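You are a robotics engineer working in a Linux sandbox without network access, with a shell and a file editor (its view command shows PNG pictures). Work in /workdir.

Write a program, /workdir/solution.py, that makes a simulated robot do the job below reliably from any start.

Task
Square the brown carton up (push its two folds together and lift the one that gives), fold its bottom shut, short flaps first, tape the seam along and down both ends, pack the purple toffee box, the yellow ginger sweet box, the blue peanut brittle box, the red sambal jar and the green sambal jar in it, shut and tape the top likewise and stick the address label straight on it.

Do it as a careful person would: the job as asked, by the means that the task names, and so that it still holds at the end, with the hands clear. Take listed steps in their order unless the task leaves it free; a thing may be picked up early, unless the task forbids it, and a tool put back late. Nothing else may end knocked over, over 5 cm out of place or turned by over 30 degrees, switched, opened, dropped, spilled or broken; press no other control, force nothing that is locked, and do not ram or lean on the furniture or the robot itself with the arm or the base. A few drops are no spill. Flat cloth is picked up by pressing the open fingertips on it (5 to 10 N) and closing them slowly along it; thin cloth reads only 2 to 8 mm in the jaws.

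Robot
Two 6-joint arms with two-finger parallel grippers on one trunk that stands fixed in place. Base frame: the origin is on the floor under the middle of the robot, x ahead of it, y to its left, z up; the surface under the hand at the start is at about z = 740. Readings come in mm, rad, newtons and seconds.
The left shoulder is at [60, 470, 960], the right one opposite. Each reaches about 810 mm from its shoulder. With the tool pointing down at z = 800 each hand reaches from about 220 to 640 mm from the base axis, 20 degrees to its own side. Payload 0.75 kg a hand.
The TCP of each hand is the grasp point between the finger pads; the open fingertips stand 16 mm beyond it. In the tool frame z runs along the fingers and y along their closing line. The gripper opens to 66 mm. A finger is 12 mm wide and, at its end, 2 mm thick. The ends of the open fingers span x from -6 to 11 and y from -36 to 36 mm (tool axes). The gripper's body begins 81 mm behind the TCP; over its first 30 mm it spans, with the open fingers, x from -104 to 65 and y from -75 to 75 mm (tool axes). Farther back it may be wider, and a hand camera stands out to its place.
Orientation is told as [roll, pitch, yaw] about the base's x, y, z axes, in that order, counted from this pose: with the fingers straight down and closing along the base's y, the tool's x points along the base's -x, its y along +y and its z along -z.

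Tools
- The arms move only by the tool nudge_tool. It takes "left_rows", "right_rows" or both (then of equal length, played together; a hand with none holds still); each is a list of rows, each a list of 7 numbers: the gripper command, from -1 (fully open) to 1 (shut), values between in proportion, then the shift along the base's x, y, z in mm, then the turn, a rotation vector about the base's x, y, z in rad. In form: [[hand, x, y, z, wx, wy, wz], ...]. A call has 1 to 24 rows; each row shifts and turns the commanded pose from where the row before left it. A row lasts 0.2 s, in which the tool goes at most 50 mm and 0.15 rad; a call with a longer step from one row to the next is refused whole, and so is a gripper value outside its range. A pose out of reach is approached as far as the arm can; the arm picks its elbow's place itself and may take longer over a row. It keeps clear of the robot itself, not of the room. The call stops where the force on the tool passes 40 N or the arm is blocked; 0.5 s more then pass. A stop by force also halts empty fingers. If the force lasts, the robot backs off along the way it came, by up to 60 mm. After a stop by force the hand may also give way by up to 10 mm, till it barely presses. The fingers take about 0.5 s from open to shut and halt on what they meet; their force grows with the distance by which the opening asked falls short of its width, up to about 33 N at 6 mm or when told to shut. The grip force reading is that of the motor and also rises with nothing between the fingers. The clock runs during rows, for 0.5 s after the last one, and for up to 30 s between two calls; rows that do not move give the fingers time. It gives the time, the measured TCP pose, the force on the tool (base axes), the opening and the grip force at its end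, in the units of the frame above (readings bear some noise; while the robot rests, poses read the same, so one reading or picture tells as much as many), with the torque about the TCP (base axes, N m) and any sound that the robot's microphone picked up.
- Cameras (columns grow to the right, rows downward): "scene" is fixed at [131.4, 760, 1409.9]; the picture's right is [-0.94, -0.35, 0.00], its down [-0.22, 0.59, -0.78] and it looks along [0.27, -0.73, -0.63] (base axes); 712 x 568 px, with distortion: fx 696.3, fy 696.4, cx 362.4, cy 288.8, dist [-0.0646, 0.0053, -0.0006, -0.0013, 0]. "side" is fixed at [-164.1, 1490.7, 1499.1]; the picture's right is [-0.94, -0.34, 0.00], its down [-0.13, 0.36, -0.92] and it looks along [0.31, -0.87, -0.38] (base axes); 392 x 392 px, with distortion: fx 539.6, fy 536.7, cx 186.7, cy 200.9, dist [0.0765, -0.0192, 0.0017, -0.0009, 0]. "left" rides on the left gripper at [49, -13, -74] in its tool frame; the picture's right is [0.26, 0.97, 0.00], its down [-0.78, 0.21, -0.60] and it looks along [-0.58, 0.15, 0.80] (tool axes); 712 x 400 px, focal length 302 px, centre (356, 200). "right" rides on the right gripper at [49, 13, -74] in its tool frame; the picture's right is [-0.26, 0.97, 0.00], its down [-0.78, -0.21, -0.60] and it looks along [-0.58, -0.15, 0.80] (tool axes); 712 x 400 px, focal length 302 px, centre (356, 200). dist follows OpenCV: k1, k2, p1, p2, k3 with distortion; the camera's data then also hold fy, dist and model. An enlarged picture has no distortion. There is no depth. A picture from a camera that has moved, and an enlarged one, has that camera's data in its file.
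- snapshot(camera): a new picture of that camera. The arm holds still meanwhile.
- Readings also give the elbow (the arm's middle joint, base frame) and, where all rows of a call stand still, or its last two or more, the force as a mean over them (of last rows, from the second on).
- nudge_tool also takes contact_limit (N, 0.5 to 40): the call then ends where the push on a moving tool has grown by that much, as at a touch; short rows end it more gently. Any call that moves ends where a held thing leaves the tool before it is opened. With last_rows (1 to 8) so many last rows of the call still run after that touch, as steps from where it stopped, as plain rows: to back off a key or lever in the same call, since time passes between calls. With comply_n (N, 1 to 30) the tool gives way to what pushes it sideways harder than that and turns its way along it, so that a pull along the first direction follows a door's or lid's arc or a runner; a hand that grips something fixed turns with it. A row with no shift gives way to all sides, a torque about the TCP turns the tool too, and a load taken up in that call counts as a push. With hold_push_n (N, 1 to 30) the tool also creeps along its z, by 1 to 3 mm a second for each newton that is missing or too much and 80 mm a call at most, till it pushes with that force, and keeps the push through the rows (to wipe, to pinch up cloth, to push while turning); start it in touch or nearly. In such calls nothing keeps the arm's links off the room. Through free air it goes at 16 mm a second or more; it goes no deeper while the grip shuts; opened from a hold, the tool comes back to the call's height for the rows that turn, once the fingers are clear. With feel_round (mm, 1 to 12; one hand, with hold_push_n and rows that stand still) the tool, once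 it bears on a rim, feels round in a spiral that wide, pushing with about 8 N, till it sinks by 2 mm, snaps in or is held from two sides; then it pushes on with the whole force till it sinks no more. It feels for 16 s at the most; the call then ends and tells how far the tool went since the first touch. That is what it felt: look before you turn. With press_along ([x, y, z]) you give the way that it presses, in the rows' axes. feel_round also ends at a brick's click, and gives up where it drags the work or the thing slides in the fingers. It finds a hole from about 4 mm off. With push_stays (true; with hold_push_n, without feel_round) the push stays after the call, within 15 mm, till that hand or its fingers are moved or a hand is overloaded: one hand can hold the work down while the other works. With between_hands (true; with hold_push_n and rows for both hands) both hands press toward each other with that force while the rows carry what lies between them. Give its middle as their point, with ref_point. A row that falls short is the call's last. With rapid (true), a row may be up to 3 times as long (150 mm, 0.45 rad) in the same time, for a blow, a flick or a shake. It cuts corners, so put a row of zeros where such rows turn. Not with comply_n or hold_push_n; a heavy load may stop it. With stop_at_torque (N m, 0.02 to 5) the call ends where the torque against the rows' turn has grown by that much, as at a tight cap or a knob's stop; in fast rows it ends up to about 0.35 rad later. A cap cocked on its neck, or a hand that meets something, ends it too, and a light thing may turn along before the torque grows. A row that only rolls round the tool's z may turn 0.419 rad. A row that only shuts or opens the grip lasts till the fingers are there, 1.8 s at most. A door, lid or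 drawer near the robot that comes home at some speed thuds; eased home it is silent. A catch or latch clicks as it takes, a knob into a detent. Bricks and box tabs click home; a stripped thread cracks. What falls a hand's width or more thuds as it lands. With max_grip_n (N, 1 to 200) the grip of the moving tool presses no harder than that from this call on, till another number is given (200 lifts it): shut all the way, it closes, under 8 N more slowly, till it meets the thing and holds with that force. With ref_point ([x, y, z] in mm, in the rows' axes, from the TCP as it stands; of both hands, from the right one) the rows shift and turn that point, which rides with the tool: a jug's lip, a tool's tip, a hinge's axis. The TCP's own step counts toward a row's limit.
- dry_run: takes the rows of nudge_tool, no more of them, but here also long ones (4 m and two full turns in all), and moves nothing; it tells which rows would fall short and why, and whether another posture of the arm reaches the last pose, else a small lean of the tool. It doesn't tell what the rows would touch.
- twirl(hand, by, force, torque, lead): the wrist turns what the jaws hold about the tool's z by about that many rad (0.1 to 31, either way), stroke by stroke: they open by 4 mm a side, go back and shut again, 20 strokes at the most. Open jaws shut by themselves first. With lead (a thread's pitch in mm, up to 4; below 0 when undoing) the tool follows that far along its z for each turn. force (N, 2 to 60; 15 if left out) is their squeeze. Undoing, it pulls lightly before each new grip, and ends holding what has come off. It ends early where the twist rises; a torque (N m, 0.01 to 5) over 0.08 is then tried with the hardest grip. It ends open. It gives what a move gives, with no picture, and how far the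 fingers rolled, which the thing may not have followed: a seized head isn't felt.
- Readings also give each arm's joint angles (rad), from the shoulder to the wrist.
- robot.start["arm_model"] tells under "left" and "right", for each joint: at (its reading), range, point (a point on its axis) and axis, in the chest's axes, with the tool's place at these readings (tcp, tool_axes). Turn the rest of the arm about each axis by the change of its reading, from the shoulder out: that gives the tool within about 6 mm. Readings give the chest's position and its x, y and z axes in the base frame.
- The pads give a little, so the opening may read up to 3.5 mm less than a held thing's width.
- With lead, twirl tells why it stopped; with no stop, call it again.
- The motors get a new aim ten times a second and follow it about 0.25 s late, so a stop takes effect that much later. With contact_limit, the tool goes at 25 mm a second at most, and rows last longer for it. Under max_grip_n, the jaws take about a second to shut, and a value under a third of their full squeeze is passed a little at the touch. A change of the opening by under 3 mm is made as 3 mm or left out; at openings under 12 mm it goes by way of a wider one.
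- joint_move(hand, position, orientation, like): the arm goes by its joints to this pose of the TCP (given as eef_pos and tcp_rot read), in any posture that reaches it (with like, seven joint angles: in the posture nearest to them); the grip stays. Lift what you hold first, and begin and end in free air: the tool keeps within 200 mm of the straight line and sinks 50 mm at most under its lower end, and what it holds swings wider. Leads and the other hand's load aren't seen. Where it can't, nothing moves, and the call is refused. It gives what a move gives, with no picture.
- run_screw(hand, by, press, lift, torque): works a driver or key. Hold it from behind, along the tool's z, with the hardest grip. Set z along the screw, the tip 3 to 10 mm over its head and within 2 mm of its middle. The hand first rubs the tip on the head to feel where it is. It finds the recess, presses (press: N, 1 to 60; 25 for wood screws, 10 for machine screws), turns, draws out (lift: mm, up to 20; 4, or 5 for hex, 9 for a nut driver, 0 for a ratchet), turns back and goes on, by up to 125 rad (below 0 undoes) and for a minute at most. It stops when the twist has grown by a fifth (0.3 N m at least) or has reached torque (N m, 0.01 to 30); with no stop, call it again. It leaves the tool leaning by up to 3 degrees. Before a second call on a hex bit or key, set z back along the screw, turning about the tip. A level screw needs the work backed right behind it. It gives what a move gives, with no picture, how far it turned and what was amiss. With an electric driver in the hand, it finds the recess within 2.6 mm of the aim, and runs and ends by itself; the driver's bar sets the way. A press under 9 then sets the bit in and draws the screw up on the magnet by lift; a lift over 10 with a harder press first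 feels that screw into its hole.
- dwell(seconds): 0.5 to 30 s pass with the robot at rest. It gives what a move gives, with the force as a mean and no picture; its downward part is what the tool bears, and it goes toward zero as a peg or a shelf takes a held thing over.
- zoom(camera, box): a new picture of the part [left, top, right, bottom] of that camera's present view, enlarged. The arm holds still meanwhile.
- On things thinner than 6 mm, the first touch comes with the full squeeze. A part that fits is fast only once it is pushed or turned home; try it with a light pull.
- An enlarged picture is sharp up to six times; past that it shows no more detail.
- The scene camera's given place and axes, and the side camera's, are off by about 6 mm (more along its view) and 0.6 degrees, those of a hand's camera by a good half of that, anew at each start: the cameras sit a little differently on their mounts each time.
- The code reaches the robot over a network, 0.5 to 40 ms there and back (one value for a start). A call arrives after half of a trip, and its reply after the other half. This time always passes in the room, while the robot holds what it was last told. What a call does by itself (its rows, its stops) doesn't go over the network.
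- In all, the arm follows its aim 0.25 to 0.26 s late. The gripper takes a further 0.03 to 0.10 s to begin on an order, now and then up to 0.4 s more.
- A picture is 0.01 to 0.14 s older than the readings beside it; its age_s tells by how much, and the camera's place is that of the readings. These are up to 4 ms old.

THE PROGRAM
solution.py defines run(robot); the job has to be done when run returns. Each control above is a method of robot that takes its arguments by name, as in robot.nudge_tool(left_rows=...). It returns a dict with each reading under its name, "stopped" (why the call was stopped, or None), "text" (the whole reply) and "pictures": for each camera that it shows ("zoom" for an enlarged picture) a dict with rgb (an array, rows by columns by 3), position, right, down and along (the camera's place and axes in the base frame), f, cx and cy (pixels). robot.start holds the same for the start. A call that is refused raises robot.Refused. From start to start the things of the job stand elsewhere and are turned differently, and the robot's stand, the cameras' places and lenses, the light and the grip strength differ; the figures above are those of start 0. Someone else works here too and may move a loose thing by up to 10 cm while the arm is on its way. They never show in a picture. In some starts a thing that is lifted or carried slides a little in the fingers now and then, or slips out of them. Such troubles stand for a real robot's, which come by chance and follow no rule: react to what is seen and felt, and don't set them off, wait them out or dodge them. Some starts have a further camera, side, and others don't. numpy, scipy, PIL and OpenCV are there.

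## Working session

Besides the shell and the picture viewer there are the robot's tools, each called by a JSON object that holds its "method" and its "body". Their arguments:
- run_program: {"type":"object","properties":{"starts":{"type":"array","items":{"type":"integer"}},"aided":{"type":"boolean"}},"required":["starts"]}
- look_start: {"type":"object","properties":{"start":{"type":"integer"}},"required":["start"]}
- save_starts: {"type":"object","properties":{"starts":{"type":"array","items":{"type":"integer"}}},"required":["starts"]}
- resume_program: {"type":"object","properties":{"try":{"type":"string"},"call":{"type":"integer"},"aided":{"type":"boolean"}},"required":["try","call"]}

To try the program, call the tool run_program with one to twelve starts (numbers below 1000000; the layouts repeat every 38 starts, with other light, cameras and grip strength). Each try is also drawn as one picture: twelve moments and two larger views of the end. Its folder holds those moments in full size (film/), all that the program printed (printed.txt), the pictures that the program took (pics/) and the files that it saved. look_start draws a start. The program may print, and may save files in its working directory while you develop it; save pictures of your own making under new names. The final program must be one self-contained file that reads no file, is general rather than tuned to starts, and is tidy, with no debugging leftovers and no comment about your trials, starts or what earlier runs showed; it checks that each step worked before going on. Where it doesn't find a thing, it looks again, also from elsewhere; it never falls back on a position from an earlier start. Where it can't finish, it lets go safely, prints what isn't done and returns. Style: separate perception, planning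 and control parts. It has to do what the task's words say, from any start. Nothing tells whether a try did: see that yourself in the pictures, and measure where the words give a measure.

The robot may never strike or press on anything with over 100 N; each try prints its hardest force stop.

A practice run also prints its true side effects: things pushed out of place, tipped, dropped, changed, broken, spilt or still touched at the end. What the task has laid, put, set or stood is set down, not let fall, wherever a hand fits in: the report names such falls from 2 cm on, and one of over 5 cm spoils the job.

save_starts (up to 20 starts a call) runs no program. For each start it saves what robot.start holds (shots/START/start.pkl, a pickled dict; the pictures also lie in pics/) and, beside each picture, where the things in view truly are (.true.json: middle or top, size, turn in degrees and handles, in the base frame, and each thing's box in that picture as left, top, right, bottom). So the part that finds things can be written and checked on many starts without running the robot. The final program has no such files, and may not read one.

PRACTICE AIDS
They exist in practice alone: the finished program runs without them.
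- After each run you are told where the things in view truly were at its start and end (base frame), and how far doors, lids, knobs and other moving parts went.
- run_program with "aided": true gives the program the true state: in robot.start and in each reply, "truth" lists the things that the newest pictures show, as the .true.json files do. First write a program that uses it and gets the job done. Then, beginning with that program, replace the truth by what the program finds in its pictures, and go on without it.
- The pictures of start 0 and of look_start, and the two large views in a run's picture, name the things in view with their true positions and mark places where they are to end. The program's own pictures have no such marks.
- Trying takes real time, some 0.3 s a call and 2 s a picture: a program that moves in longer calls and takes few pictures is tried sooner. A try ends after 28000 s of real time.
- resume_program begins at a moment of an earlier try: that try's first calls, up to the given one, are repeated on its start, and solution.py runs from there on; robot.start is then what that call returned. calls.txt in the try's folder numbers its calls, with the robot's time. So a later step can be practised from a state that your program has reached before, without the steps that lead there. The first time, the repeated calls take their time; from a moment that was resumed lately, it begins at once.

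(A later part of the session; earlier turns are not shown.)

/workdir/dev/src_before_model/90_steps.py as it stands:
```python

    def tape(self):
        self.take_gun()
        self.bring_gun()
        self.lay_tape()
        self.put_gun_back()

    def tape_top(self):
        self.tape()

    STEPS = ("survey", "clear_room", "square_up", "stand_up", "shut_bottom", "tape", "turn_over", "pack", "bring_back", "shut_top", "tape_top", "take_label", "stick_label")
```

View /workdir/dev/v.png

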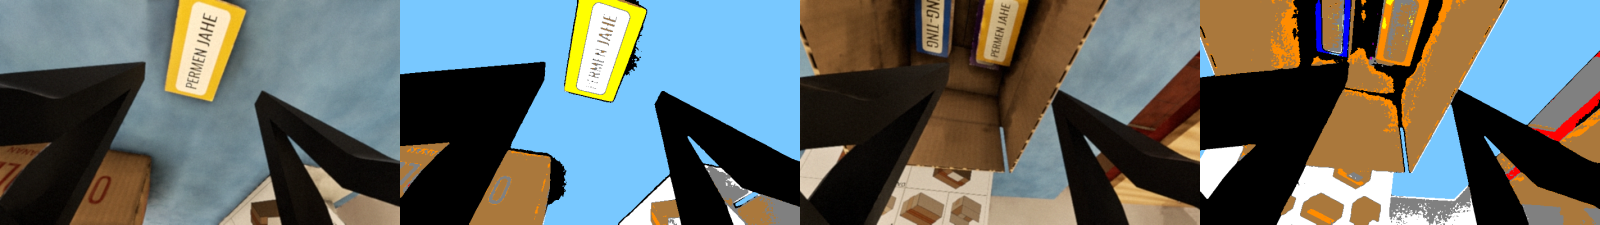

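```bash
cd /workdir; ls src dev; wc -l src/*; cat dev/build.sh; cat dev/r.sh; cat solution.py
```

```text
dev:
__pycache__
a.sh
ba.py
ba2.py
ba3.py
build.sh
c.sh
cat.py
dry.py
ed.py
fitf.py
fitk.py
gun.py
l.sh
lab.py
last.py
last.sh
lay.py
layouts.pkl
lib.py
m0.png
m1.png
m2.png
m3.png
m_056_start29.pkl
m_056_start3.pkl
mask.png
mksurvey.py
mkwatch.py
mkwatch2.py
mont.py
p_056_start29.pkl
p_056_start3.pkl
pv.py
r.sh
rect.py
s.sh
scan_flip.py
scan_place.py
scan_tape.py
sol.py
src_before_model
steps.py
survey.pkl
sv0.pkl
sv12.pkl
sv13.pkl
sv26.pkl
sv3.pkl
sv36.pkl
sv5.pkl
sv9.pkl
svall.pkl
t1.py
t10.py
t11.py
t12.py
t13.py
t14.py
t15.py
t16.py
t17.py
t18.py
t19.py
t2.py
t20.py
t3.py
t4.py
t5.py
t6.py
t7.py
t8.py
t9.py
tab.py
v.png
v2.png
wrap.py

src:
10_geometry.py
20_perception.py
22_models.py
24_carton.py
30_planning.py
32_hands.py
40_control.py
44_taping.py
50_job.py
52_square.py
54_flaps.py
56_tape.py
58_move.py
60_pack.py
62_label.py
90_steps.py
   209 src/10_geometry.py
   199 src/20_perception.py
   324 src/22_models.py
   175 src/24_carton.py
   229 src/30_planning.py
   210 src/32_hands.py
   289 src/40_control.py
    92 src/44_taping.py
   252 src/50_job.py
    93 src/52_square.py
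   136 src/54_flaps.py
   116 src/56_tape.py
    98 src/58_move.py
    45 src/60_pack.py
    73 src/62_label.py
    19 src/90_steps.py
  2559 total
#!/bin/bash
cd /workdir; cat src/[0-9]*.py > dev/sol.py; python3 -c "import ast;ast.parse(open('dev/sol.py').read())"
#!/bin/bash
# r.sh "run:step ..." [until]: solution.py resumes from the saved job of the same start
cat > /workdir/solution.py <<F
import sys,os;sys.path.insert(0,'/workdir/dev')
from wrap import *
def run(robot):
    s=os.getcwd().split('_')[-1];spec=[x for x in "$1".split() if glob.glob(f'/workdir/runs/{x.split(":")[0]}_{s}')]
    main(robot,resume=spec[0].replace(':',f'_{s}:') if spec else None,until="$2" or None)
F
bash /workdir/dev/build.sh
import sys,os;sys.path.insert(0,'/workdir/dev')
from wrap import *
def run(robot):
    s=os.getcwd().split('_')[-1];spec=[x for x in "".split() if glob.glob(f'/workdir/runs/{x.split(":")[0]}_{s}')]
    main(robot,resume=spec[0].replace(':',f'_{s}:') if spec else None,until="" or None)
```

```bash
cd /workdir; cat src/62_label.py src/90_steps.py; cat dev/wrap.py | head -120
```

```text
    def take_label(self):
        """Pinches the end of the label that sticks out and peels it off the feeder."""
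        rig, right, place, label = self.rig, self.right, self.place, self.place.label
        self.watch(self.left)
        for _ in range(3):
            self.see_label()
            right.open_to(40)
            onward = place.behind_label()
            (_, at), self.label_hand, q = best_way(right, label_ways(place), place.obstacles(label), 40)
            rig.go(right, q, place.obstacles(), 15)
            rig.settle(right, within=2.5, tries=3)
            rig.line({right: at}, 12)
            rig.settle(right, within=2, tries=2)
            rig.set_fingers({right: 0})
            right.hold(self.label_hand.load())
            with contextlib.suppress(Slip):
                rig.follow({right: [shifted(at, Z * up + onward * on) for up, on in ((20, 0), (45, 5), (80, 5), (130, -20))]}, 10)
                DEV.lb('up')
                if shows_label(self.eyes.look_all(), self.label_hand.sheet(right.now)):
                    return
            right.unload()
        raise Trouble("the label could not be taken")

    def stick_label(self):
        """Lays the label on the top beside the seam; the left hand holds it down while the right one lets go."""
        rig, left, right, carton = self.rig, self.left, self.right, self.see_carton()
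        s, n = carton.axes[:, 0], carton.axes[:, 1]

        def spot(along, up=0.0):
            return placed(carton.at(along, -42, HALF_HEIGHT + BOARD + up), frame(-Z - n * 0.5 + s * 0.45, y=n), TIP)

        above, near, *arc = self.label_hand.laying(carton.at(-57, -42, HALF_HEIGHT + BOARD), -s)
        rig.go(right, best_way(right, [(0, [above] + arc, None)])[2], self.place.obstacles(), 20, 30)
        rig.line({right: near})
        rig.settle(right, within=2, tries=3)
        rig.follow({right: arc[:3]}, 6)
        rig.follow({right: arc[3:]}, 6)
        DEV.lb('flat')
        right.unload()
        left.open_to(0)
        rig.go(left, best_way(left, [(0, [spot(-45, 30)], None)])[2], self.place.obstacles(), 15)
        rig.line({left: spot(-45, 8)})
        rig.settle(left, within=3, tries=1)
        for along in (-45, -25, -5):
            rig.follow({left: [spot(along, 7)]}, 10, learn=False)
            rig.follow({left: [spot(along)]}, 8, brace={left: -Z * 11}, learn=False)
            if along < -5:
                rig.follow({left: [spot(along, 7)]}, 10, learn=False)
        rig.set_fingers({right: 14})
        for back in (10, 25, 50):
            rig.follow({right: [shifted(arc[-1], s * back + Z * 3)]}, 6)
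        rig.line({left: shifted(left.aim, Z * 70 - s * 40)})
        right.open_to(0)
        for along in (46, 28, 10):
            at = self.label_hand.pose(carton.at(along, -42, HALF_HEIGHT + BOARD), -s, 12)
            rig.follow({right: [shifted(right.aim, Z * 20), shifted(at, Z * 20), shifted(at, Z * 5)]}, 10, learn=False)
            rig.follow({right: [at]}, 8, brace={right: -Z * 11}, learn=False)
        rig.line({right: shifted(right.aim, Z * 60)})

    def check_label(self):
        """Takes the hands clear and looks whether the label lies straight on the carton's top."""
        self.watch()
        views, label = self.eyes.look_all(), self.place.label
        carton = self.see_carton(views=views)
        label.place, label.yaw = carton.at(0, -42, TOP), carton.yaw + np.pi / 2
        label.level = label.place[2] - label.size[2]
        found = label.locate(views, (carton.centre[:2] - 110, carton.centre[:2] + 110))
        DEV.say('stuck', found, label.found, (label.place - carton.centre) @ carton.axes, wrap(label.yaw - carton.yaw, np.pi / 2) / DEG)
        DEV.lb('end')
        if not found or abs(wrap(label.yaw - carton.yaw, np.pi / 2)) > 10 * DEG:
            raise Trouble("the label is not seen to lie straight on the carton")


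    def tape(self):
        """Tapes the seam that is up, and goes over it again while some of it is seen to be bare."""
        bare = [-1, 0, 1]
        for attempt in range(3):
            if attempt:
                self.anchor()
            self.use_gun(bare)
            bare = self.see_tape()
            if not bare:
                return
        raise Trouble("the tape does not cover the seam and both ends")

    def tape_top(self):
        self.tape()
        if norm(self.gun_shift) > 20:
            self.shift_gun(-self.gun_shift)

    STEPS = ("survey", "clear_room", "square_up", "stand_up", "shut_bottom", "tape", "turn_over", "pack", "bring_back", "shut_top", "tape_top", "take_label", "stick_label", "check_label")
"""development wrapper: counts calls, keeps the truth, pickles the job after each step"""
import sys,pickle,time,traceback,glob
import sol
from sol import *
np.set_printoptions(precision=1,suppress=True,linewidth=170)
TRUTH={};FRESH=set()
class Proxy:
    def __init__(s,r,n=0): s._r=r;s.n=n;s.start=r.start;s.Refused=r.Refused;s.t=r.start.get('time',0);s.note(r.start)
    def note(s,o):
        if 'truth' in o:
            FRESH.clear()
            for t in o['truth']: TRUTH[t['name']]=t;FRESH.add(t['name'])
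        s.t=o.get('time',s.t);return o
    def __getattr__(s,k):
        f=getattr(s._r,k)
        def g(**kw):
            s.n+=1;o=s.note(f(**kw))
            ex=[l for l in o['text'].split('\n') if 'reach' in l or 'short' in l or l.startswith('heard') and 'rip' not in l]
            if o.get('stopped') or ex: print(f'  [{s.n}]',o.get('stopped') or '',' / '.join(ex)[:200])
            return o
        return g
REC=[]
_take=Rig.take
def take(self,reply):
    _take(self,reply)
    for a in self.arms:
        if a.sent is not None: REC.append((a.side,a.sent.copy(),a.q.copy(),a.force.copy(),np.array(reply[a.side+'_wrist_torque'])))
        if a.sent is not None and not reply.get('stopped'):
            lag=norm(a.read_pose(a.sent)[0]-a.read_pose(a.q)[0])
            if lag>72 and not getattr(a,"idle",0): print(f'  LAG {a.side} {lag:.0f}')
Rig.take=take
def save(job,name):
    pickle.dump(REC,open('rec.pkl','wb'))
    r=job.rig.robot;held=[o for o in vars(job).values() if getattr(o,'robot',None) is r]
    for o in held: o.robot=None
    pickle.dump((job,r.n,TRUTH),open(f'st_{name}.pkl','wb'))
    for o in held: o.robot=r
def load(spec):
    run,name=spec.split(':');return pickle.load(open(glob.glob(f'/workdir/runs/{run}*/st_{name}.pkl')[0],'rb'))
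def tcarton():
    T=TRUTH;c=T.get('brown carton')
    if not c: return ''
    g=lambda n:(f"{T['brown carton '+n]['now']:.0f}" if 'brown carton '+n in T else '?')+('' if 'brown carton '+n in FRESH else '~')
    return f"T{[int(x) for x in c['centre']]} {c['yaw']:.0f}/{c['tilt']} w{g('left wall')},{g('right wall')} B "+' '.join(g(a+' bottom flap') for a in ('left','right','front','back'))+' T '+' '.join(g(a+' top flap') for a in ('left','right','front','back'))
def tthings(job):
    o=''
    for t in job.place.goods+[job.place.blank]:
        n=t.name if 'flat' not in t.name else 'brown carton';T=TRUTH.get(n)
        if T: o+=f" {n[:4]}{t.place[:2].round()}{(t.place-vec(*T['centre'])-(heading(T['yaw']*DEG)*85 if 'brown' in n else 0))[:2].round()}{'' if n in FRESH else '~'}"
    return o.replace('.','')
def wall():
    w=[(TRUTH[n]['now'] if 'back' not in n else 180-TRUTH[n]['now']) for n in ('brown carton left wall','brown carton right wall','brown carton back wall') if n in FRESH]
    return w[0] if w else -1
def peek():
    sol.JOB.rig.robot.snapshot(camera='scene')
def sq(tag,val,miss):
    j=sol.JOB;I=lambda v:np.round(v).astype(int)
    if tag in 'lawe': peek()
    c=TRUTH['brown carton'];print(tag,val,'R',I(j.right.where),miss,I(j.right.force),'L',I(j.left.where),I(j.left.force),f"th{wall():.0f} t{c['tilt']}",I(c['centre']),c['yaw'])
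def mcarton(c=None):
    c=c or sol.JOB.place.carton;I=lambda v:np.round(v).astype(int)
    return f'M{I(c.centre)} yaw{c.yaw/DEG:.0f} cor{c.corner/DEG:.0f} up{I(c.upper/DEG)} lo{I(c.lower/DEG)} sh{getattr(c,"share",0):.2f}'
def seen():
    print('  ',mcarton(),'|',tcarton())
def local(arm):
    c=sol.JOB.place.carton;I=lambda v:np.round(v).astype(int);return f"{arm.side[0].upper()}{I((arm.where-c.centre)@c.axes)}m{I(arm.miss@c.axes)}F{I(arm.force@c.axes)}"
def fl(tag):
    j=sol.JOB;peek();print(' ',tag,local(j.left),local(j.right),tcarton())
def say(*a): print('  ',*[round(float(x),2) if isinstance(x,(float,np.floating)) else x for x in a])
def true_frame():
    c=TRUTH['brown carton'];m=sol.JOB.place.carton;yaw=m.yaw+wrap(c['yaw']*DEG-m.yaw,np.pi);R=rot_z(yaw);p=vec(*c['centre'])
    return p+R[:,1]*85*np.sign((m.centre-p)@R[:,1]),R
def tp(tag):
    j=sol.JOB;peek();r=j.right;o=''
    if 'red tape gun' in FRESH:
        g=TRUTH['red tape gun'];C=vec(*g['centre']);G=r.now[1]@j.gun_hand.seat[1]
        G=rot(cross(G@unit([93.6,17,0]),unit(C-vec(*g['handles'][0]))))@G;p,R=true_frame()
        o=f"true{np.round((C+G@vec(141,-50,0)-p)@R).astype(int)} ax{np.round(G[:,2]@R/DEG).astype(int)[[0,2]]} t{np.arctan2(G[:,0]@R[:,0],-G[2,0])/DEG:.0f}"
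    t=tcarton().split(' T ')[0]
    print(' ',np.round(tag).astype(int) if isinstance(tag,tuple) else tag,local(r).split('F')[0],'f',r.felt@j.place.carton.axes,o,f'w{r.width:.0f}',t.split(' w')[0],news())
HEARD=[0]
def news():
    h=sol.JOB.rig.heard;o=h[HEARD[0]:];HEARD[0]=len(h);return o.replace('heard:','')
def snap(*c):
    for x in c: sol.JOB.rig.robot.snapshot(camera=x)
def main(robot,resume=None,until=None,then=None,steps=None):
    sys.stdout=open('log.txt','w',buffering=1);t0=time.time();todo=list(Job.STEPS)
    if resume:
        job,n,T=load(resume);TRUTH.update(T);p=Proxy(robot,n)
        for o in vars(job).values():
            if hasattr(o,'robot'): o.robot=p
        for a in job.rig.arms: a.read(robot.start);a.held_width=getattr(a,'held_width',0)
        name=resume.split(':')[1]
        if not hasattr(job,'gun_shift'): job.gun_shift=np.zeros(3)
        if not hasattr(job,'work'): job.work=WORK_PLACES[0]
        name={'place_blank':'clear_room'}.get(name,name)
        for g in getattr(job.place,'piece',{}).values(): g.colour=COLOURS.index(g.name.split()[0])
        if not hasattr(job.place,'piece'):
            G=make_goods();job.place.piece={g.name.split()[0]:g for g in G}
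            for o in job.place.goods: g=job.place.piece[o.name.split()[0]];g.place,g.yaw,g.level=o.place,o.yaw,o.level
            job.place.goods=[job.place.piece[o.name.split()[0]] for o in job.place.goods]
        if job.place.label.place[0]>850: job.place.label.place=at_height(T['address label']['centre'],TABLE)
        if name in todo: todo=todo[todo.index(name)+1:]
    else: p=Proxy(robot);job=Job(p)
    if steps is not None: todo=steps
    sol.DEV=sys.modules[__name__];sol.JOB=job
    try:
        for name in todo:
            getattr(job,name)();save(job,name);print(f'== {name} call {p.n} sim {p.t:.0f} real {time.time()-t0:.0f}',tcarton())
            if name==until: break
        if then: then(job);save(job,'then');print('== then',p.n)
    except Exception:
        import traceback as tb;e=sys.exc_info();print('FAIL',repr(e[1])[:160],'@',' > '.join(f'{f.name}:{f.lineno}' for f in tb.extract_tb(e[2])[1:]));save(job,'fail');print('== fail',p.n)
        for c in ('scene',): p.snapshot(camera=c);print(tcarton())
def zoom(half=150):
    j=sol.JOB;v=j.eyes.look('scene');px,d=v.project(j.place.carton.centre);h=half*v.focal[0]/d
    j.rig.robot.zoom(camera='scene',box=[int(x) for x in np.clip((px[0]-h*1.2,px[1]-h,px[0]+h*1.2,px[1]+h),0,(711,567,711,567))])
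def cl(pose):
    j=sol.JOB;peek();T=TRUTH;I=lambda v:np.round(v).astype(int)
    f=[T[n] for n in FRESH if 'back' in n and 'flap' in n or 'front' in n and 'flap' in n];w=[T[n] for n in FRESH if 'wall' in n]
```

```bash
cd /workdir; cat src/40_control.py
```

```text
# ======================================================================================================
# Control
# ======================================================================================================

STIFFNESS = vec(80, 260, 215, 55, 100, 22) * 1000
TORQUE_NOISE = vec(400, 600, 800, 200, 700, 50)
FRICTION = vec(0.23, 0.6, 0.47, 0.16, 0.13, 0.28) * DEG
SAG = vec(0, 0.69, 0.69, 0.67, 0.4, 0) * DEG
OVERTRAVEL = vec(0, 0, 0.13, 0, 0, 0)


class Arm(Kinematics):
    """An arm with its readings and with what it has been told. `point` is the spot of the tool that is steered."""

    def __init__(self, side):
        super().__init__(side)
        self.side, self.point = side, TIP
        self.q = self.sent = self.goal = self.last = None
        self.bias, self.sense = np.zeros(6), np.zeros(6)
        self.depth = self.effort = 0.0
        self.grip = -1.0
        self.width = self.squeeze = 0.0
        self.force, self.torque = np.zeros(3), np.zeros(3)
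        self.load, self.weight, self.held_width = np.zeros((0, 4)), 0.0, 0.0

    def read(self, reply):
        self.q = np.delete(np.array(reply[self.side + "_joint angles"], float), 2)
        self.width, self.squeeze = reply[self.side + "_grip_width"], reply[self.side + "_finger_force"]
        self.force, self.torque = vec(*reply[self.side + "_contact_force"]), vec(*reply[self.side + "_wrist_torque"]) * 1000

    def forget_aim(self):
        self.sent, self.goal, self.last = self.q.copy(), self.q.copy(), self.q.copy()
        self.bias, self.depth, self.effort = np.zeros(6), 0.0, 0.0

    def hold(self, load, weight=0.0, point=TIP):
        """Notes what the fingers hold, as balls in the tool's frame."""
        self.load, self.weight, self.point, self.held_width = load, weight, point, self.held_width or self.width

    def unload(self):
        self.load, self.weight, self.point, self.held_width = np.zeros((0, 4)), 0.0, TIP, 0.0

    def open_to(self, gap):
        self.grip = float(np.clip(1 - gap / 33, -1, 1))

    @property
    def now(self):
        return self.pose(self.q)

    @property
    def aim(self):
        return self.pose(self.goal)

    @property
    def where(self):
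        p, axes = self.now
        return p + axes @ self.point

    @property
    def miss(self):
        """From where the steered point is to where it should be."""
        p, axes = self.aim
        return p + axes @ self.point - self.where

    def levers(self, q, local):
        """How a point of the tool moves with each joint."""
        p, tool, elbow, wrist, axes = self.chain(q)
        return np.cross(axes, p + tool @ local - [self.shoulder, self.shoulder, elbow, wrist, wrist, wrist])

    def load_torques(self, q):
        return self.levers(q, self.load[0, :3])[:, 2] * self.weight if self.weight else 0.0

    def command(self, q, force=np.zeros(3)):
        """The angles to ask for so that the soft joints come to q, against their friction and a force to exert."""
        self.sense = np.clip(self.sense + (q + self.bias - self.last) / (0.25 * DEG), -1, 1)
        self.last = q + self.bias
        weights = np.r_[self.levers(q, -Z * WRIST)[:3, 2] / FOREARM, self.levers(q, 0 * Z)[3:, 2] / WRIST]
        torques = self.levers(q, self.point) @ force + self.load_torques(q)
        return np.clip(self.last + SAG * weights + self.sense * FRICTION + torques / STIFFNESS, JOINT_LOW - OVERTRAVEL, JOINT_HIGH)

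    @property
    def felt(self):
        """The force on the steered point. With a long load it is best told from the joints that have least friction."""
        if not self.weight:
            return self.force
        torques = self.levers(self.q, 0 * Z) @ self.force + np.array(self.chain(self.q)[4]) @ self.torque + self.load_torques(self.q)
        levers = self.levers(self.q, self.point) / TORQUE_NOISE[:, None]
        return np.linalg.solve(levers.T @ levers + np.eye(3) / 16, levers.T @ (torques / TORQUE_NOISE))

    def correct(self, push=None):
        """Learns from the last move. Along a push the aim follows the tool, and the force is corrected instead."""
        goal, miss = self.goal, self.miss
        if push is not None:
            along, newtons = push
            self.depth = float(np.clip(-miss @ along, -40, 40))
            self.effort = float(np.clip(self.effort + 0.5 * (newtons + self.felt @ along), -8, 6))
            aside = miss + along * self.depth
            goal = self.nearest(goal, shifted(self.aim, along * self.depth - aside / max(1, norm(aside) / 3)), self.point)
        elif self.force @ unit(miss + 1e-9) < -22:
            return
        self.bias = np.clip(self.bias + 0.7 * (goal - self.q), -0.1, 0.1)


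class Rig:
    """Both arms. The joints are soft, so every call ends with a correction for the next one."""

    def __init__(self, robot):
        self.robot = robot
        self.left, self.right = self.arms = [Arm(side) for side in SIDES]
        self.heard = ""
        self.take(robot.start)
        self.regain(*self.arms)

    def other(self, arm):
        return self.right if arm is self.left else self.left

    def take(self, reply):
        for arm in self.arms:
            arm.read(reply)
        self.heard += "".join(line for line in reply["text"].split("\n") if line.startswith("heard"))

    def wait(self, seconds):
        self.take(self.robot.dwell(seconds=seconds))

    def regain(self, *arms):
        """Tells the arms to be where they are, so that their commanded poses are known."""
        for arm in arms:
            arm.forget_aim()
            sent = arm.command(arm.q)
            p, axes = arm.read_pose(sent)
            angles = Rotation.from_matrix(axes * (-1, 1, -1)).as_euler("xyz")
            try:
                self.take(self.robot.joint_move(hand=arm.side, position=p.tolist(), orientation=angles.tolist(),
                                                like=np.insert(sent, 2, 0).tolist()))
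                arm.sent = sent
            except self.robot.Refused:
                pass

    def play(self, ways, pace, tries=3, **options):
        """Takes the arms through their joint waypoints together, at `pace` mm a row at most."""
        steps = {arm: [arm.sent] for arm in ways}
        for goals in zip(*ways.values()):
            count = max(self._row_count(arm, steps[arm][-1], q, pace) for arm, q in zip(ways, goals))
            for arm, q in zip(ways, goals):
                steps[arm] += list(np.linspace(steps[arm][-1], q, count + 1)[1:])
        for first in range(0, len(next(iter(steps.values()))) - 1, 24):
            rows = {}
            for arm in ways:
                poses = [arm.read_pose(q) for q in steps[arm][first:first + 25]]
                rows[arm.side + "_rows"] = [[arm.grip, *map(float, b[0] - a[0]), *map(float, rotvec(b[1] @ a[1].T))]
                                            for a, b in zip(poses, poses[1:])]
                arm.sent = steps[arm][first:first + 25][-1]
            reply = self.robot.nudge_tool(**rows, **options)
            self.take(reply)
            stopped = reply["stopped"] or ""
            slip = re.search(r"row (\d+) .(\w+) hand.: the held thing left", stopped)
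            short = re.search(r"row (\d+): [^;]*; short by (?!0\.)", reply["text"])
            empty = [arm for arm in ways if arm.width < 0.4 * arm.held_width or slip and slip[2] == arm.side and len(arm.load)]
            if not stopped and not short and not empty:
                continue
            aims = {arm: (arm.goal, arm.bias) for arm in ways}
            self.regain(*ways)
            if empty:
                empty[0].unload()
                raise Slip("the " + empty[0].side + " hand has lost what it held")
            if stopped and not slip or not tries:
                raise Touch("an arm could not go on: " + (stopped or "it is at the end of its reach"))
            for arm in ways:
                arm.goal, arm.bias = aims[arm]
            inset = 0.03 * (4 - tries) * (not slip)
            rest = {arm: np.clip(steps[arm][first + int((slip or short)[1]):], JOINT_LOW - OVERTRAVEL + inset, JOINT_HIGH - inset)
                    for arm in ways}
            return self.play(rest, pace, tries - 1, **options)

    @staticmethod
    def _row_count(arm, a, b, pace):
        poses = [arm.read_pose(q) for q in np.linspace(a, b, 9)]
        need = max(max(norm(n[0] - p[0]) / pace, norm(rotvec(n[1] @ p[1].T)) / min(0.14, pace / 200))
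                   for p, n in zip(poses, poses[1:]))
        return max(1, int(np.ceil(8 * need)), int(np.ceil(np.abs(a - b).max() / 0.2)))

    def swing(self, ways, pace=46):
        """Moves through free air by joint waypoints."""
        for arm, way in ways.items():
            arm.bias, arm.depth, arm.effort, arm.goal = arm.bias * (0, 0.4, 0.4, 0, 0, 0), 0.0, 0.0, way[-1]
        self.play({arm: [arm.command(q) for q in way] for arm, way in ways.items()}, pace)
        for arm in ways:
            arm.correct()

    def follow(self, paths, pace=25, push=None, brace=None, learn=True, **options):
        """Moves the tools through poses.

        `push` maps an arm to a direction and the force to keep along it, `brace` to a force that it will have to exert.
        """
        push, brace, ways = push or {}, brace or {}, {arm: [] for arm in paths}
        for arm, poses in paths.items():
            along, newtons = push.get(arm, (np.zeros(3), 0.0))
            if arm not in push:
                arm.depth = arm.effort = 0.0
            for pose in poses:
                arm.goal = arm.nearest(arm.goal, pose, arm.point)
                deeper = arm.nearest(arm.goal, shifted(pose, along * arm.depth), arm.point)
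                ways[arm].append(arm.command(deeper, along * (newtons + arm.effort) + brace.get(arm, 0)))
        self.play(ways, pace, **options)
        for arm in paths if learn else ():
            arm.correct(push.get(arm))

    def line(self, goals, pace=25, push=None, brace=None, **options):
        """Moves the tools straight to their poses."""
        count = max(max(norm(pose[0] - arm.aim[0]) / 40, norm(rotvec(pose[1] @ arm.aim[1].T)) / 0.25)
                    for arm, pose in goals.items())
        shares = np.linspace(0, 1, int(count) + 2)[1:]
        self.follow({arm: [blend(arm.aim, pose, t) for t in shares] for arm, pose in goals.items()}, pace, push, brace, **options)

    def feel(self, arm, pose, newtons):
        """Moves a tool straight to a pose unless it meets something; tells whether it got there."""
        try:
            self.line({arm: pose}, contact_limit=newtons)
        except Touch:
            return False
        return True

    def settle(self, *arms, within=2.0, tries=4):
        """Corrects until the tools are where they should be."""
        for _ in range(tries):
            off = [arm for arm in arms if norm(arm.miss) > within or np.abs(arm.goal - arm.q).max() > within / 60]
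            if not off:
                return
            self.follow({arm: [arm.aim] for arm in off})

    def press(self, push, tries=4):
        """Pushes the tools on from where they should be until they bear on something."""
        for _ in range(tries):
            before = {arm: arm.depth for arm in push}
            self.follow({arm: [arm.aim] for arm in push}, push=push)
            if all(abs(arm.depth - before[arm]) < 1.5 for arm in push):
                return

    @staticmethod
    def ease(*arms):
        """Ends the arms' pushes: their aims stay where the pushes have taken the tools."""
        for arm in arms:
            arm.goal = arm.nearest(arm.goal, shifted(arm.aim, -arm.miss), arm.point)
            arm.depth = arm.effort = 0.0

    def set_fingers(self, gaps, newtons=200):
        """Opens or shuts fingers while the tools stand still."""
        for arm, gap in gaps.items():
            arm.open_to(gap)
        self.play({arm: [arm.sent] * (2 if newtons == 200 else 5) for arm in gaps}, 25, max_grip_n=newtons)

    def go(self, arm, q, obstacles, wanted=35.0, pace=46):
        """Takes an arm round the obstacles and the other arm to these joint angles."""
        other = self.other(arm)
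        self.swing({arm: plan_route(arm, np.asarray(q, float), obstacles, arm_balls(other, other.q), wanted)}, pace)


class Eyes:
    """The cameras, with what is known of their errors."""

    def __init__(self, rig):
        self.rig, self.errors, self.gains = rig, {}, {}

    def look(self, source):
        arm = dict(zip(SIDES, self.rig.arms)).get(source)
        view = View(self.rig.robot.snapshot(camera=source)["pictures"][source], source, arm, self.gains.get(source, 1.0))
        if self.errors:
            view.place, view.axes = view.corrected(self.errors[source], arm)
        return view

    def look_all(self):
        return [self.look(source) for source in ("scene",) + SIDES]

    def calibrate(self, views):
        """Learns the errors of cameras and joints from the views and corrects these; returns points seen in them."""
        arms = dict(zip(SIDES, self.rig.arms))
        self.gains = {source: white_balance([v for v in views if v.source == source]) for source in ("scene",) + SIDES}
        for view in views:
            view.colours = sort_colours(view.rgb * self.gains[view.source])
        calibration = Calibration(views, arms)
        if calibration.agree.sum() < 200:
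            raise Trouble("the pictures have too little in common to calibrate the arms")
        self.errors = calibration.errors
        for view in views:
            view.place, view.axes = view.corrected(self.errors[view.source], arms.get(view.source))
        for side, arm in arms.items():
            arm.zero = self.errors[side][6:]
        return calibration.points
```

```bash
cd /workdir; cat src/50_job.py src/60_pack.py
```

```text
# ======================================================================================================
# The job
# ======================================================================================================

SURVEY = {
    "left": [(0.43, 0.65, 1.09, 0.42, 1.88, -0.8), (0.24, 0.58, 1.38, 0.85, 1.26, -1.88),
             (0.37, -0.12, 2.52, 1.39, 0.67, -2.5), (0.28, 0.44, 1.28, -0.42, 1.88, -1.8),
             (-0.39, 0.96, 0.56, 0.21, 1.84, -1.31), (-0.2, 0.06, 1.66, -0.09, 1.92, -0.56),
             (0.52, 0.78, 0.75, 0.38, 1.66, 1.66), (0.43, 0.77, 0.84, 0.93, 1.58, 1.64),
             (0.0, -0.9, 2.45, 0.07, 0.91, 2.57), (-0.07, -0.55, 2.46, 0.75, 0.51, 2.19),
             (0.39, -0.23, 2.13, 0.57, 0.56, 2.75), (0.06, 0.39, 1.3, 0.02, 1.09, 2.82)],
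    "right": [(0.2, 0.13, 1.73, 0.06, 1.49, 0.39), (0.12, -0.08, 1.97, 0.56, 1.02, 0.96),
              (0.03, -0.85, 2.76, 0.71, 0.55, 2.04), (0.48, 0.68, 1.35, 1.06, 1.67, 1.21),
              (-0.44, 0.03, 1.95, 0.97, 1.19, 0.71), (-1.15, -0.11, 2.55, 0.98, 1.14, 1.01),
              (0.3, 0.31, 1.86, 0.87, 1.42, -0.21), (0.38, 0.65, 0.92, 0.62, 1.62, -0.51),
              (0.37, 0.7, 0.9, 0.41, 1.63, -0.8), (0.27, 0.93, 0.77, 0.59, 1.83, -2.13),
              (0.32, 0.39, 1.35, -0.65, 1.81, -1.86), (-0.46, 0.28, 2.0, 1.13, 0.97, -1.9)]}
UNSEEN = [Block((760, 55, 800), (300, 480, 200)), Block((800, 55, 900), (260, 480, 240)),
          Block((500, 0, 770), (700, 1500, 100))]
WATCH = {"left": (0.05, -0.05, 1.61, 0.36, 1.64, -1.68), "right": (0.0, -0.21, 1.78, 0.27, 1.62, -1.53)}
BLANK_PLACE, BLANK_YAW = vec(395, 15, TABLE), -np.pi / 2
WORK_ZONES = [Block((390, 0, TABLE), (400, 560, 400)), Block((395, 280, TABLE), (150, 130, 400))]
PACK_PLACE, PACK_YAW = vec(370, 70, TABLE), 0.0
GOODS_GRIP, CARRYING_PACE = 14, 25
OVER = 148


class Job:
    def __init__(self, robot):
        self.rig = Rig(robot)
        self.eyes = Eyes(self.rig)
        self.left, self.right = self.rig.arms
        self.place = Workplace()
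        self.work = self.gun_hand = self.label_hand = None
        self.gun_shift = np.zeros(3)

    def watch(self, *arms):
        """Takes the arms aside, with their cameras on the work."""
        for arm in arms or self.rig.arms:
            if joint_distance(arm.q, vec(*WATCH[arm.side])) > 0.1:
                arm.open_to(66)
                self.rig.go(arm, WATCH[arm.side], self.place.obstacles())

    def survey(self):
        """Looks over the table, calibrates the arms and finds everything."""
        rig, place, views = self.rig, self.place, []
        for arm in rig.arms:
            arm.open_to(66)
            rig.go(arm, SURVEY[arm.side][0], [TABLE_BLOCK] + STAND + UNSEEN)
        for k in range(len(SURVEY["left"])):
            rig.swing({arm: [vec(*SURVEY[arm.side][k])] for arm in rig.arms})
            rig.wait(0.5)
            views += [self.eyes.look(side) for side in SIDES + ("scene",) * (k % 4 == 2)]
        points = self.eyes.calibrate(views)
        place.low, place.high = find_table(views)
        missing = place.find(views, place.things)
        if missing:
            raise Trouble("not found: " + ", ".join(thing.name for thing in missing))
        place.note_clutter(points, views)
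        self.see_label()
        self.work = choose_work_place(place)
        DEV.say('work', self.work, place.low, place.high)

    def look_down(self, arm, point):
        """Pictures of a point from the arm's camera close above it, and from the fixed one."""
        arm.open_to(66)
        obstacles = self.place.obstacles()
        self.rig.go(arm, best_way(arm, viewing_ways(arm, point), obstacles, wanted=30)[2], obstacles)
        self.rig.wait(0.5)
        return [self.eyes.look(arm.side), self.eyes.look("scene")]

    def see_label(self):
        label = self.place.label
        for _ in range(3):
            before = label.place
            if not label.locate(self.look_down(self.right, label.place + Z * label.size[2])):
                self.find_again(label, self.right)
            DEV.say('label', label.place, label.yaw / DEG, label.found)
            if norm(label.place - before) < 25:
                return

    def find_again(self, thing, arm):
        """Looks for a thing that is not where it was, from higher up and then all over the table."""
        self.watch(arm)
        views = self.eyes.look_all()
        if thing.locate(views):
            return
        for q in SURVEY[arm.side]:
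            if arm_clearance(arm, vec(*q), self.place.obstacles()) > 30:
                self.rig.go(arm, q, self.place.obstacles())
                views.append(self.eyes.look(arm.side))
        thing.level = TABLE
        if self.place.find(views, [thing]):
            raise Trouble("the " + thing.name + " was lost")

    def inspect(self, thing):
        """Looks closely, with the nearer hand, at how a piece of goods has come to rest."""
        arm = min(self.rig.arms, key=lambda arm: norm(thing.place - arm.shoulder) + 40 * arm.sign)
        carton = self.place.carton
        self.watch(self.rig.other(arm))
        for _ in range(3):
            before, thing.level = thing.place, self.place.level_at(thing.place)
            if thing.level != FLOOR and thing.examine(self.look_down(arm, thing.place + Z * 30)):
                if norm(flat(thing.place - before)) < 20:
                    break
            elif carton and carton.holds(thing, self.look_down(arm, carton.centre + Z * 60)[0]):
                thing.place = at_height(carton.centre, FLOOR)
                break
            else:
                thing.level = TABLE
                thing.tumble()
                self.find_again(thing, arm)
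        DEV.pk('seen', thing)

    def after_slip(self, thing, arm):
        """Takes the empty hand up and finds what has slipped out of it."""
        thing.place, thing.level = at_height(arm.where, TABLE), TABLE
        thing.tumble()
        arm.open_to(66)
        self.rig.line({arm: shifted(arm.now, Z * 60)})
        self.rig.wait(3)
        DEV.pk('slip', thing)
        self.inspect(thing)

    def pick(self, thing, arm, ways):
        """Lifts a piece of goods by one of `ways(thing)`; returns its pose in the tool's frame, or None if it wasn't there."""
        rig = self.rig
        arm.open_to(66)
        (_, at), _, q = best_way(arm, ways(thing), self.place.around(thing))
        rig.go(arm, q, self.place.obstacles(), 20)
        rig.settle(arm, within=4, tries=1)
        before, yaw = thing.place, thing.yaw
        if not thing.locate([self.eyes.look(arm.side)]):
            self.find_again(thing, arm)
            return self.inspect(thing)
        if norm(thing.place - before) > 15 or abs(thing.yaw - yaw) > 12 * DEG:
            return None
        at = min((poses[1] for _, poses, _ in ways(thing)), key=lambda pose: norm(pose[1] - at[1]))
        rig.line({arm: shifted(at, Z * 45)})
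        rig.settle(arm, within=2.5, tries=2)
        rig.line({arm: at}, 15)
        if arm.miss[2] > -9:
            rig.settle(arm, within=3, tries=1)
            rig.set_fingers({arm: 0}, GOODS_GRIP)
        if not thing.fits(arm.width):
            rig.set_fingers({arm: 66})
            rig.line({arm: shifted(at, Z * 84)})
            return self.inspect(thing)
        p, axes = arm.now
        yaw = thing.yaw + wrap(np.arctan2(-axes[0, 1], axes[1, 1]) - thing.yaw, np.pi)
        origin, own = axes.T @ (thing.place - p) * (1, 0, 1), axes.T @ rot_z(yaw)
        spread = np.linspace(-1, 1, 3)[:, None] * (thing.size[0] - thing.size[1]) / 2 * own[:, 0]
        arm.hold(np.c_[origin + own[:, 2] * thing.size[2] / 2 + spread, [thing.size[1] * 0.6] * 3])
        rig.line({arm: shifted(at, Z * 84)}, 20)
        return origin, own

    def set_down(self, thing, arm, held, places, level=TABLE):
        """Carries what the hand holds to the first of the places (cost, point, yaw) that suits."""
        rig, (origin, axes) = self.rig, held
        turns = np.arange(8) * np.pi / 4 if thing.round else (0,) if thing.lies else (0, np.pi)
        ways = [(cost, [shifted(pose, Z * 84), pose], (point, yaw)) for cost, point, yaw in places[:25] for turn in turns
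                for pose in [placed(at_height(point, level), rot_z(yaw + turn) @ axes.T, origin)]]
        (_, at), (point, yaw), q = best_way(arm, ways, self.place.around(thing), tolerance=0.02)
        rig.go(arm, q, self.place.obstacles(thing), 8, CARRYING_PACE)
        rig.line({arm: shifted(at, Z * 20)})
        rig.line({arm: at}, 10)
        rig.settle(arm, within=3, tries=1)
        arm.unload()
        rig.set_fingers({arm: 66})
        thing.place, thing.yaw, thing.level = at_height(point, level), yaw, level
        rig.line({arm: shifted(at, Z * 84)}, 35)

    def draw_nearer(self, thing):
        """Draws a thing that no hand can get round over the table, with the fingertips on its top."""
        rig = self.rig
        arm = min(rig.arms, key=lambda arm: norm(thing.place - arm.shoulder) + 25 * arm.sign)
        self.inspect(thing)
        self.watch(rig.other(arm))
        (_, on, nearer), _, q = best_way(arm, drawing_ways(arm, thing), self.place.around(thing), 0)
        arm.open_to(0)
        rig.go(arm, q, self.place.obstacles(), 15)
        rig.line({arm: shifted(on, Z * 10)})
        rig.settle(arm, within=3, tries=2)
        rig.follow({arm: [on]}, 10, learn=False)
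        rig.press({arm: (-Z, 5)}, 2)
        for share in (0.3, 0.65, 1.0):
            rig.follow({arm: [blend(on, nearer, share)]}, 6, {arm: (-Z, 5)})
        rig.line({arm: shifted(nearer, Z * 70)}, 15)
        thing.place = thing.place + nearer[0] - on[0]
        self.inspect(thing)

    def set_aside(self, thing):
        """Does the next move toward parking a piece of goods upright within the left hand's reach.

        What only the right hand reaches, it first lays on the flat carton.
        """
        place, left = self.place, self.left
        choices = [(left, raising_ways)] * thing.lies + [(left, grasp_ways)] + [(self.right, grasp_ways)] * (place.carton is None)
        for arm, ways in choices:
            if can_reach(arm, ways(thing), place.around(thing)):
                break
        else:
            return self.draw_nearer(thing)
        self.watch(self.rig.other(arm))
        try:
            held = self.pick(thing, arm, ways)
            if held and ways is raising_ways:
                held = chained(held, (vec(-30, 0, 25.5), rot_y(np.pi / 2)))
                thing.stand()
            if held and arm is left:
                self.set_down(thing, arm, held, parking_places(thing, place, arm.shoulder, WORK_ZONES))
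            elif held:
                places = [(0, vec(place.blank.place[0], 10, TABLE), yaw * DEG) for yaw in (135, -45)]
                self.set_down(thing, arm, held, places, TABLE + 13)
        except Slip:
            self.after_slip(thing, arm)

    def clear_room(self):
        """Sets aside the goods that lie where the carton is worked on."""
        goods = self.place.goods
        for _ in range(24):
            todo = [thing for thing in goods if in_the_way(thing, WORK_ZONES) < -2 or thing.level > TABLE or thing.lies]
            if not todo:
                return
            self.set_aside(max(todo, key=lambda t: (t.level, min(in_the_way(t, [o.block()]) for o in goods if o is not t) > 25, t.place[1])))
        raise Trouble("the goods could not be set aside")

    def place_blank(self):
        """Drags the flat carton, with the fingertips of both hands, to where it can be squared up."""
        rig, blank = self.rig, self.place.blank
        for _ in range(4):
            self.watch()
            if not blank.locate(self.eyes.look_all()):
                self.find_again(blank, self.right)
            start, yaw = blank.place, BLANK_YAW + wrap(blank.yaw - BLANK_YAW, np.pi)
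            if norm(start - BLANK_PLACE) < 20 and abs(yaw - BLANK_YAW) < 5 * DEG:
                return
            track = [(start + (BLANK_PLACE - start) * t, yaw + (BLANK_YAW - yaw) * t ** 2) for t in np.linspace(0, 1, 7)]
            paths = {}
            for arm in rig.arms:
                (_, *paths[arm]), _, q = best_way(arm, dragging_ways(arm, track), STAND, 0, 20)
                arm.open_to(0)
                rig.go(arm, q, self.place.obstacles(), 20)
            rig.line({arm: shifted(paths[arm][0], Z * 8) for arm in rig.arms})
            push = {arm: (-Z, 10) for arm in rig.arms}
            rig.follow({arm: paths[arm][:1] for arm in rig.arms})
            rig.press(push)
            for part in (slice(1, 3), slice(3, 5), slice(5, 7), slice(6, 7)):
                rig.follow({arm: paths[arm][part] for arm in rig.arms}, 15, push)
            blank.place, blank.yaw = track[-1]
            rig.line({arm: shifted(arm.aim, Z * 80) for arm in rig.arms})
        raise Trouble("the flat carton could not be put in place")

    def pack(self):
        """Puts the goods into the carton, so that its far end stays free for the flap there."""
        for colour, slot in SLOTS.items():
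            thing = self.place.piece[colour]
            for _ in range(10):
                if self.place.level_at(thing.place) > TABLE:
                    break
                try:
                    self.pack_one(thing, slot)
                except Slip:
                    self.after_slip(thing, self.left)
            else:
                raise Trouble("the " + thing.name + " could not be packed")
            self.place.goods.remove(thing)

    def pack_one(self, thing, slot):
        rig, left, place = self.rig, self.left, self.place
        ways = functools.partial(grasp_ways, leans=[(slot.lean + more * DEG, abs(more) / 10) for more in (0, -3, 4)])
        if thing.lies or not can_reach(left, ways(thing), place.around(thing)):
            return self.set_aside(thing)
        held = self.pick(thing, left, ways)
        if not held:
            return
        level = FLOOR + (place.piece[slot.on].size[2] if slot.on else 0)
        rig.go(left, best_way(left, [(0, slot.way(place.carton, thing, held, level), None)])[2], place.obstacles(thing), 15, CARRYING_PACE)
        for aside in (0, 7, -7, 13, -13):
            above, entry, low, *rest = slot.way(place.carton, thing, held, level, aside)
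            rig.line({left: entry})
            rig.settle(left, within=3, tries=2)
            if rig.feel(left, low, 14):
                break
        else:
            raise Trouble("the hand could not get into the carton")
        rig.settle(left, within=3, tries=1)
        DEV.pk('low', thing)
        rig.follow({left: rest}, 8, learn=False)
        DEV.pk('at', thing)
        left.unload()
        rig.set_fingers({left: thing.size[1] + 12})
        out = shifted(rest[-1], -rest[-1][1][:, 2] * 22)
        rig.follow({left: [out, shifted(low, Z * 25), entry, above]}, 25, learn=False)
        thing.place, thing.yaw, thing.level = at_height(rest[-1][0], level), place.carton.yaw, level
        if not place.carton.holds(thing, self.eyes.look("left")):
            self.inspect(thing)
```

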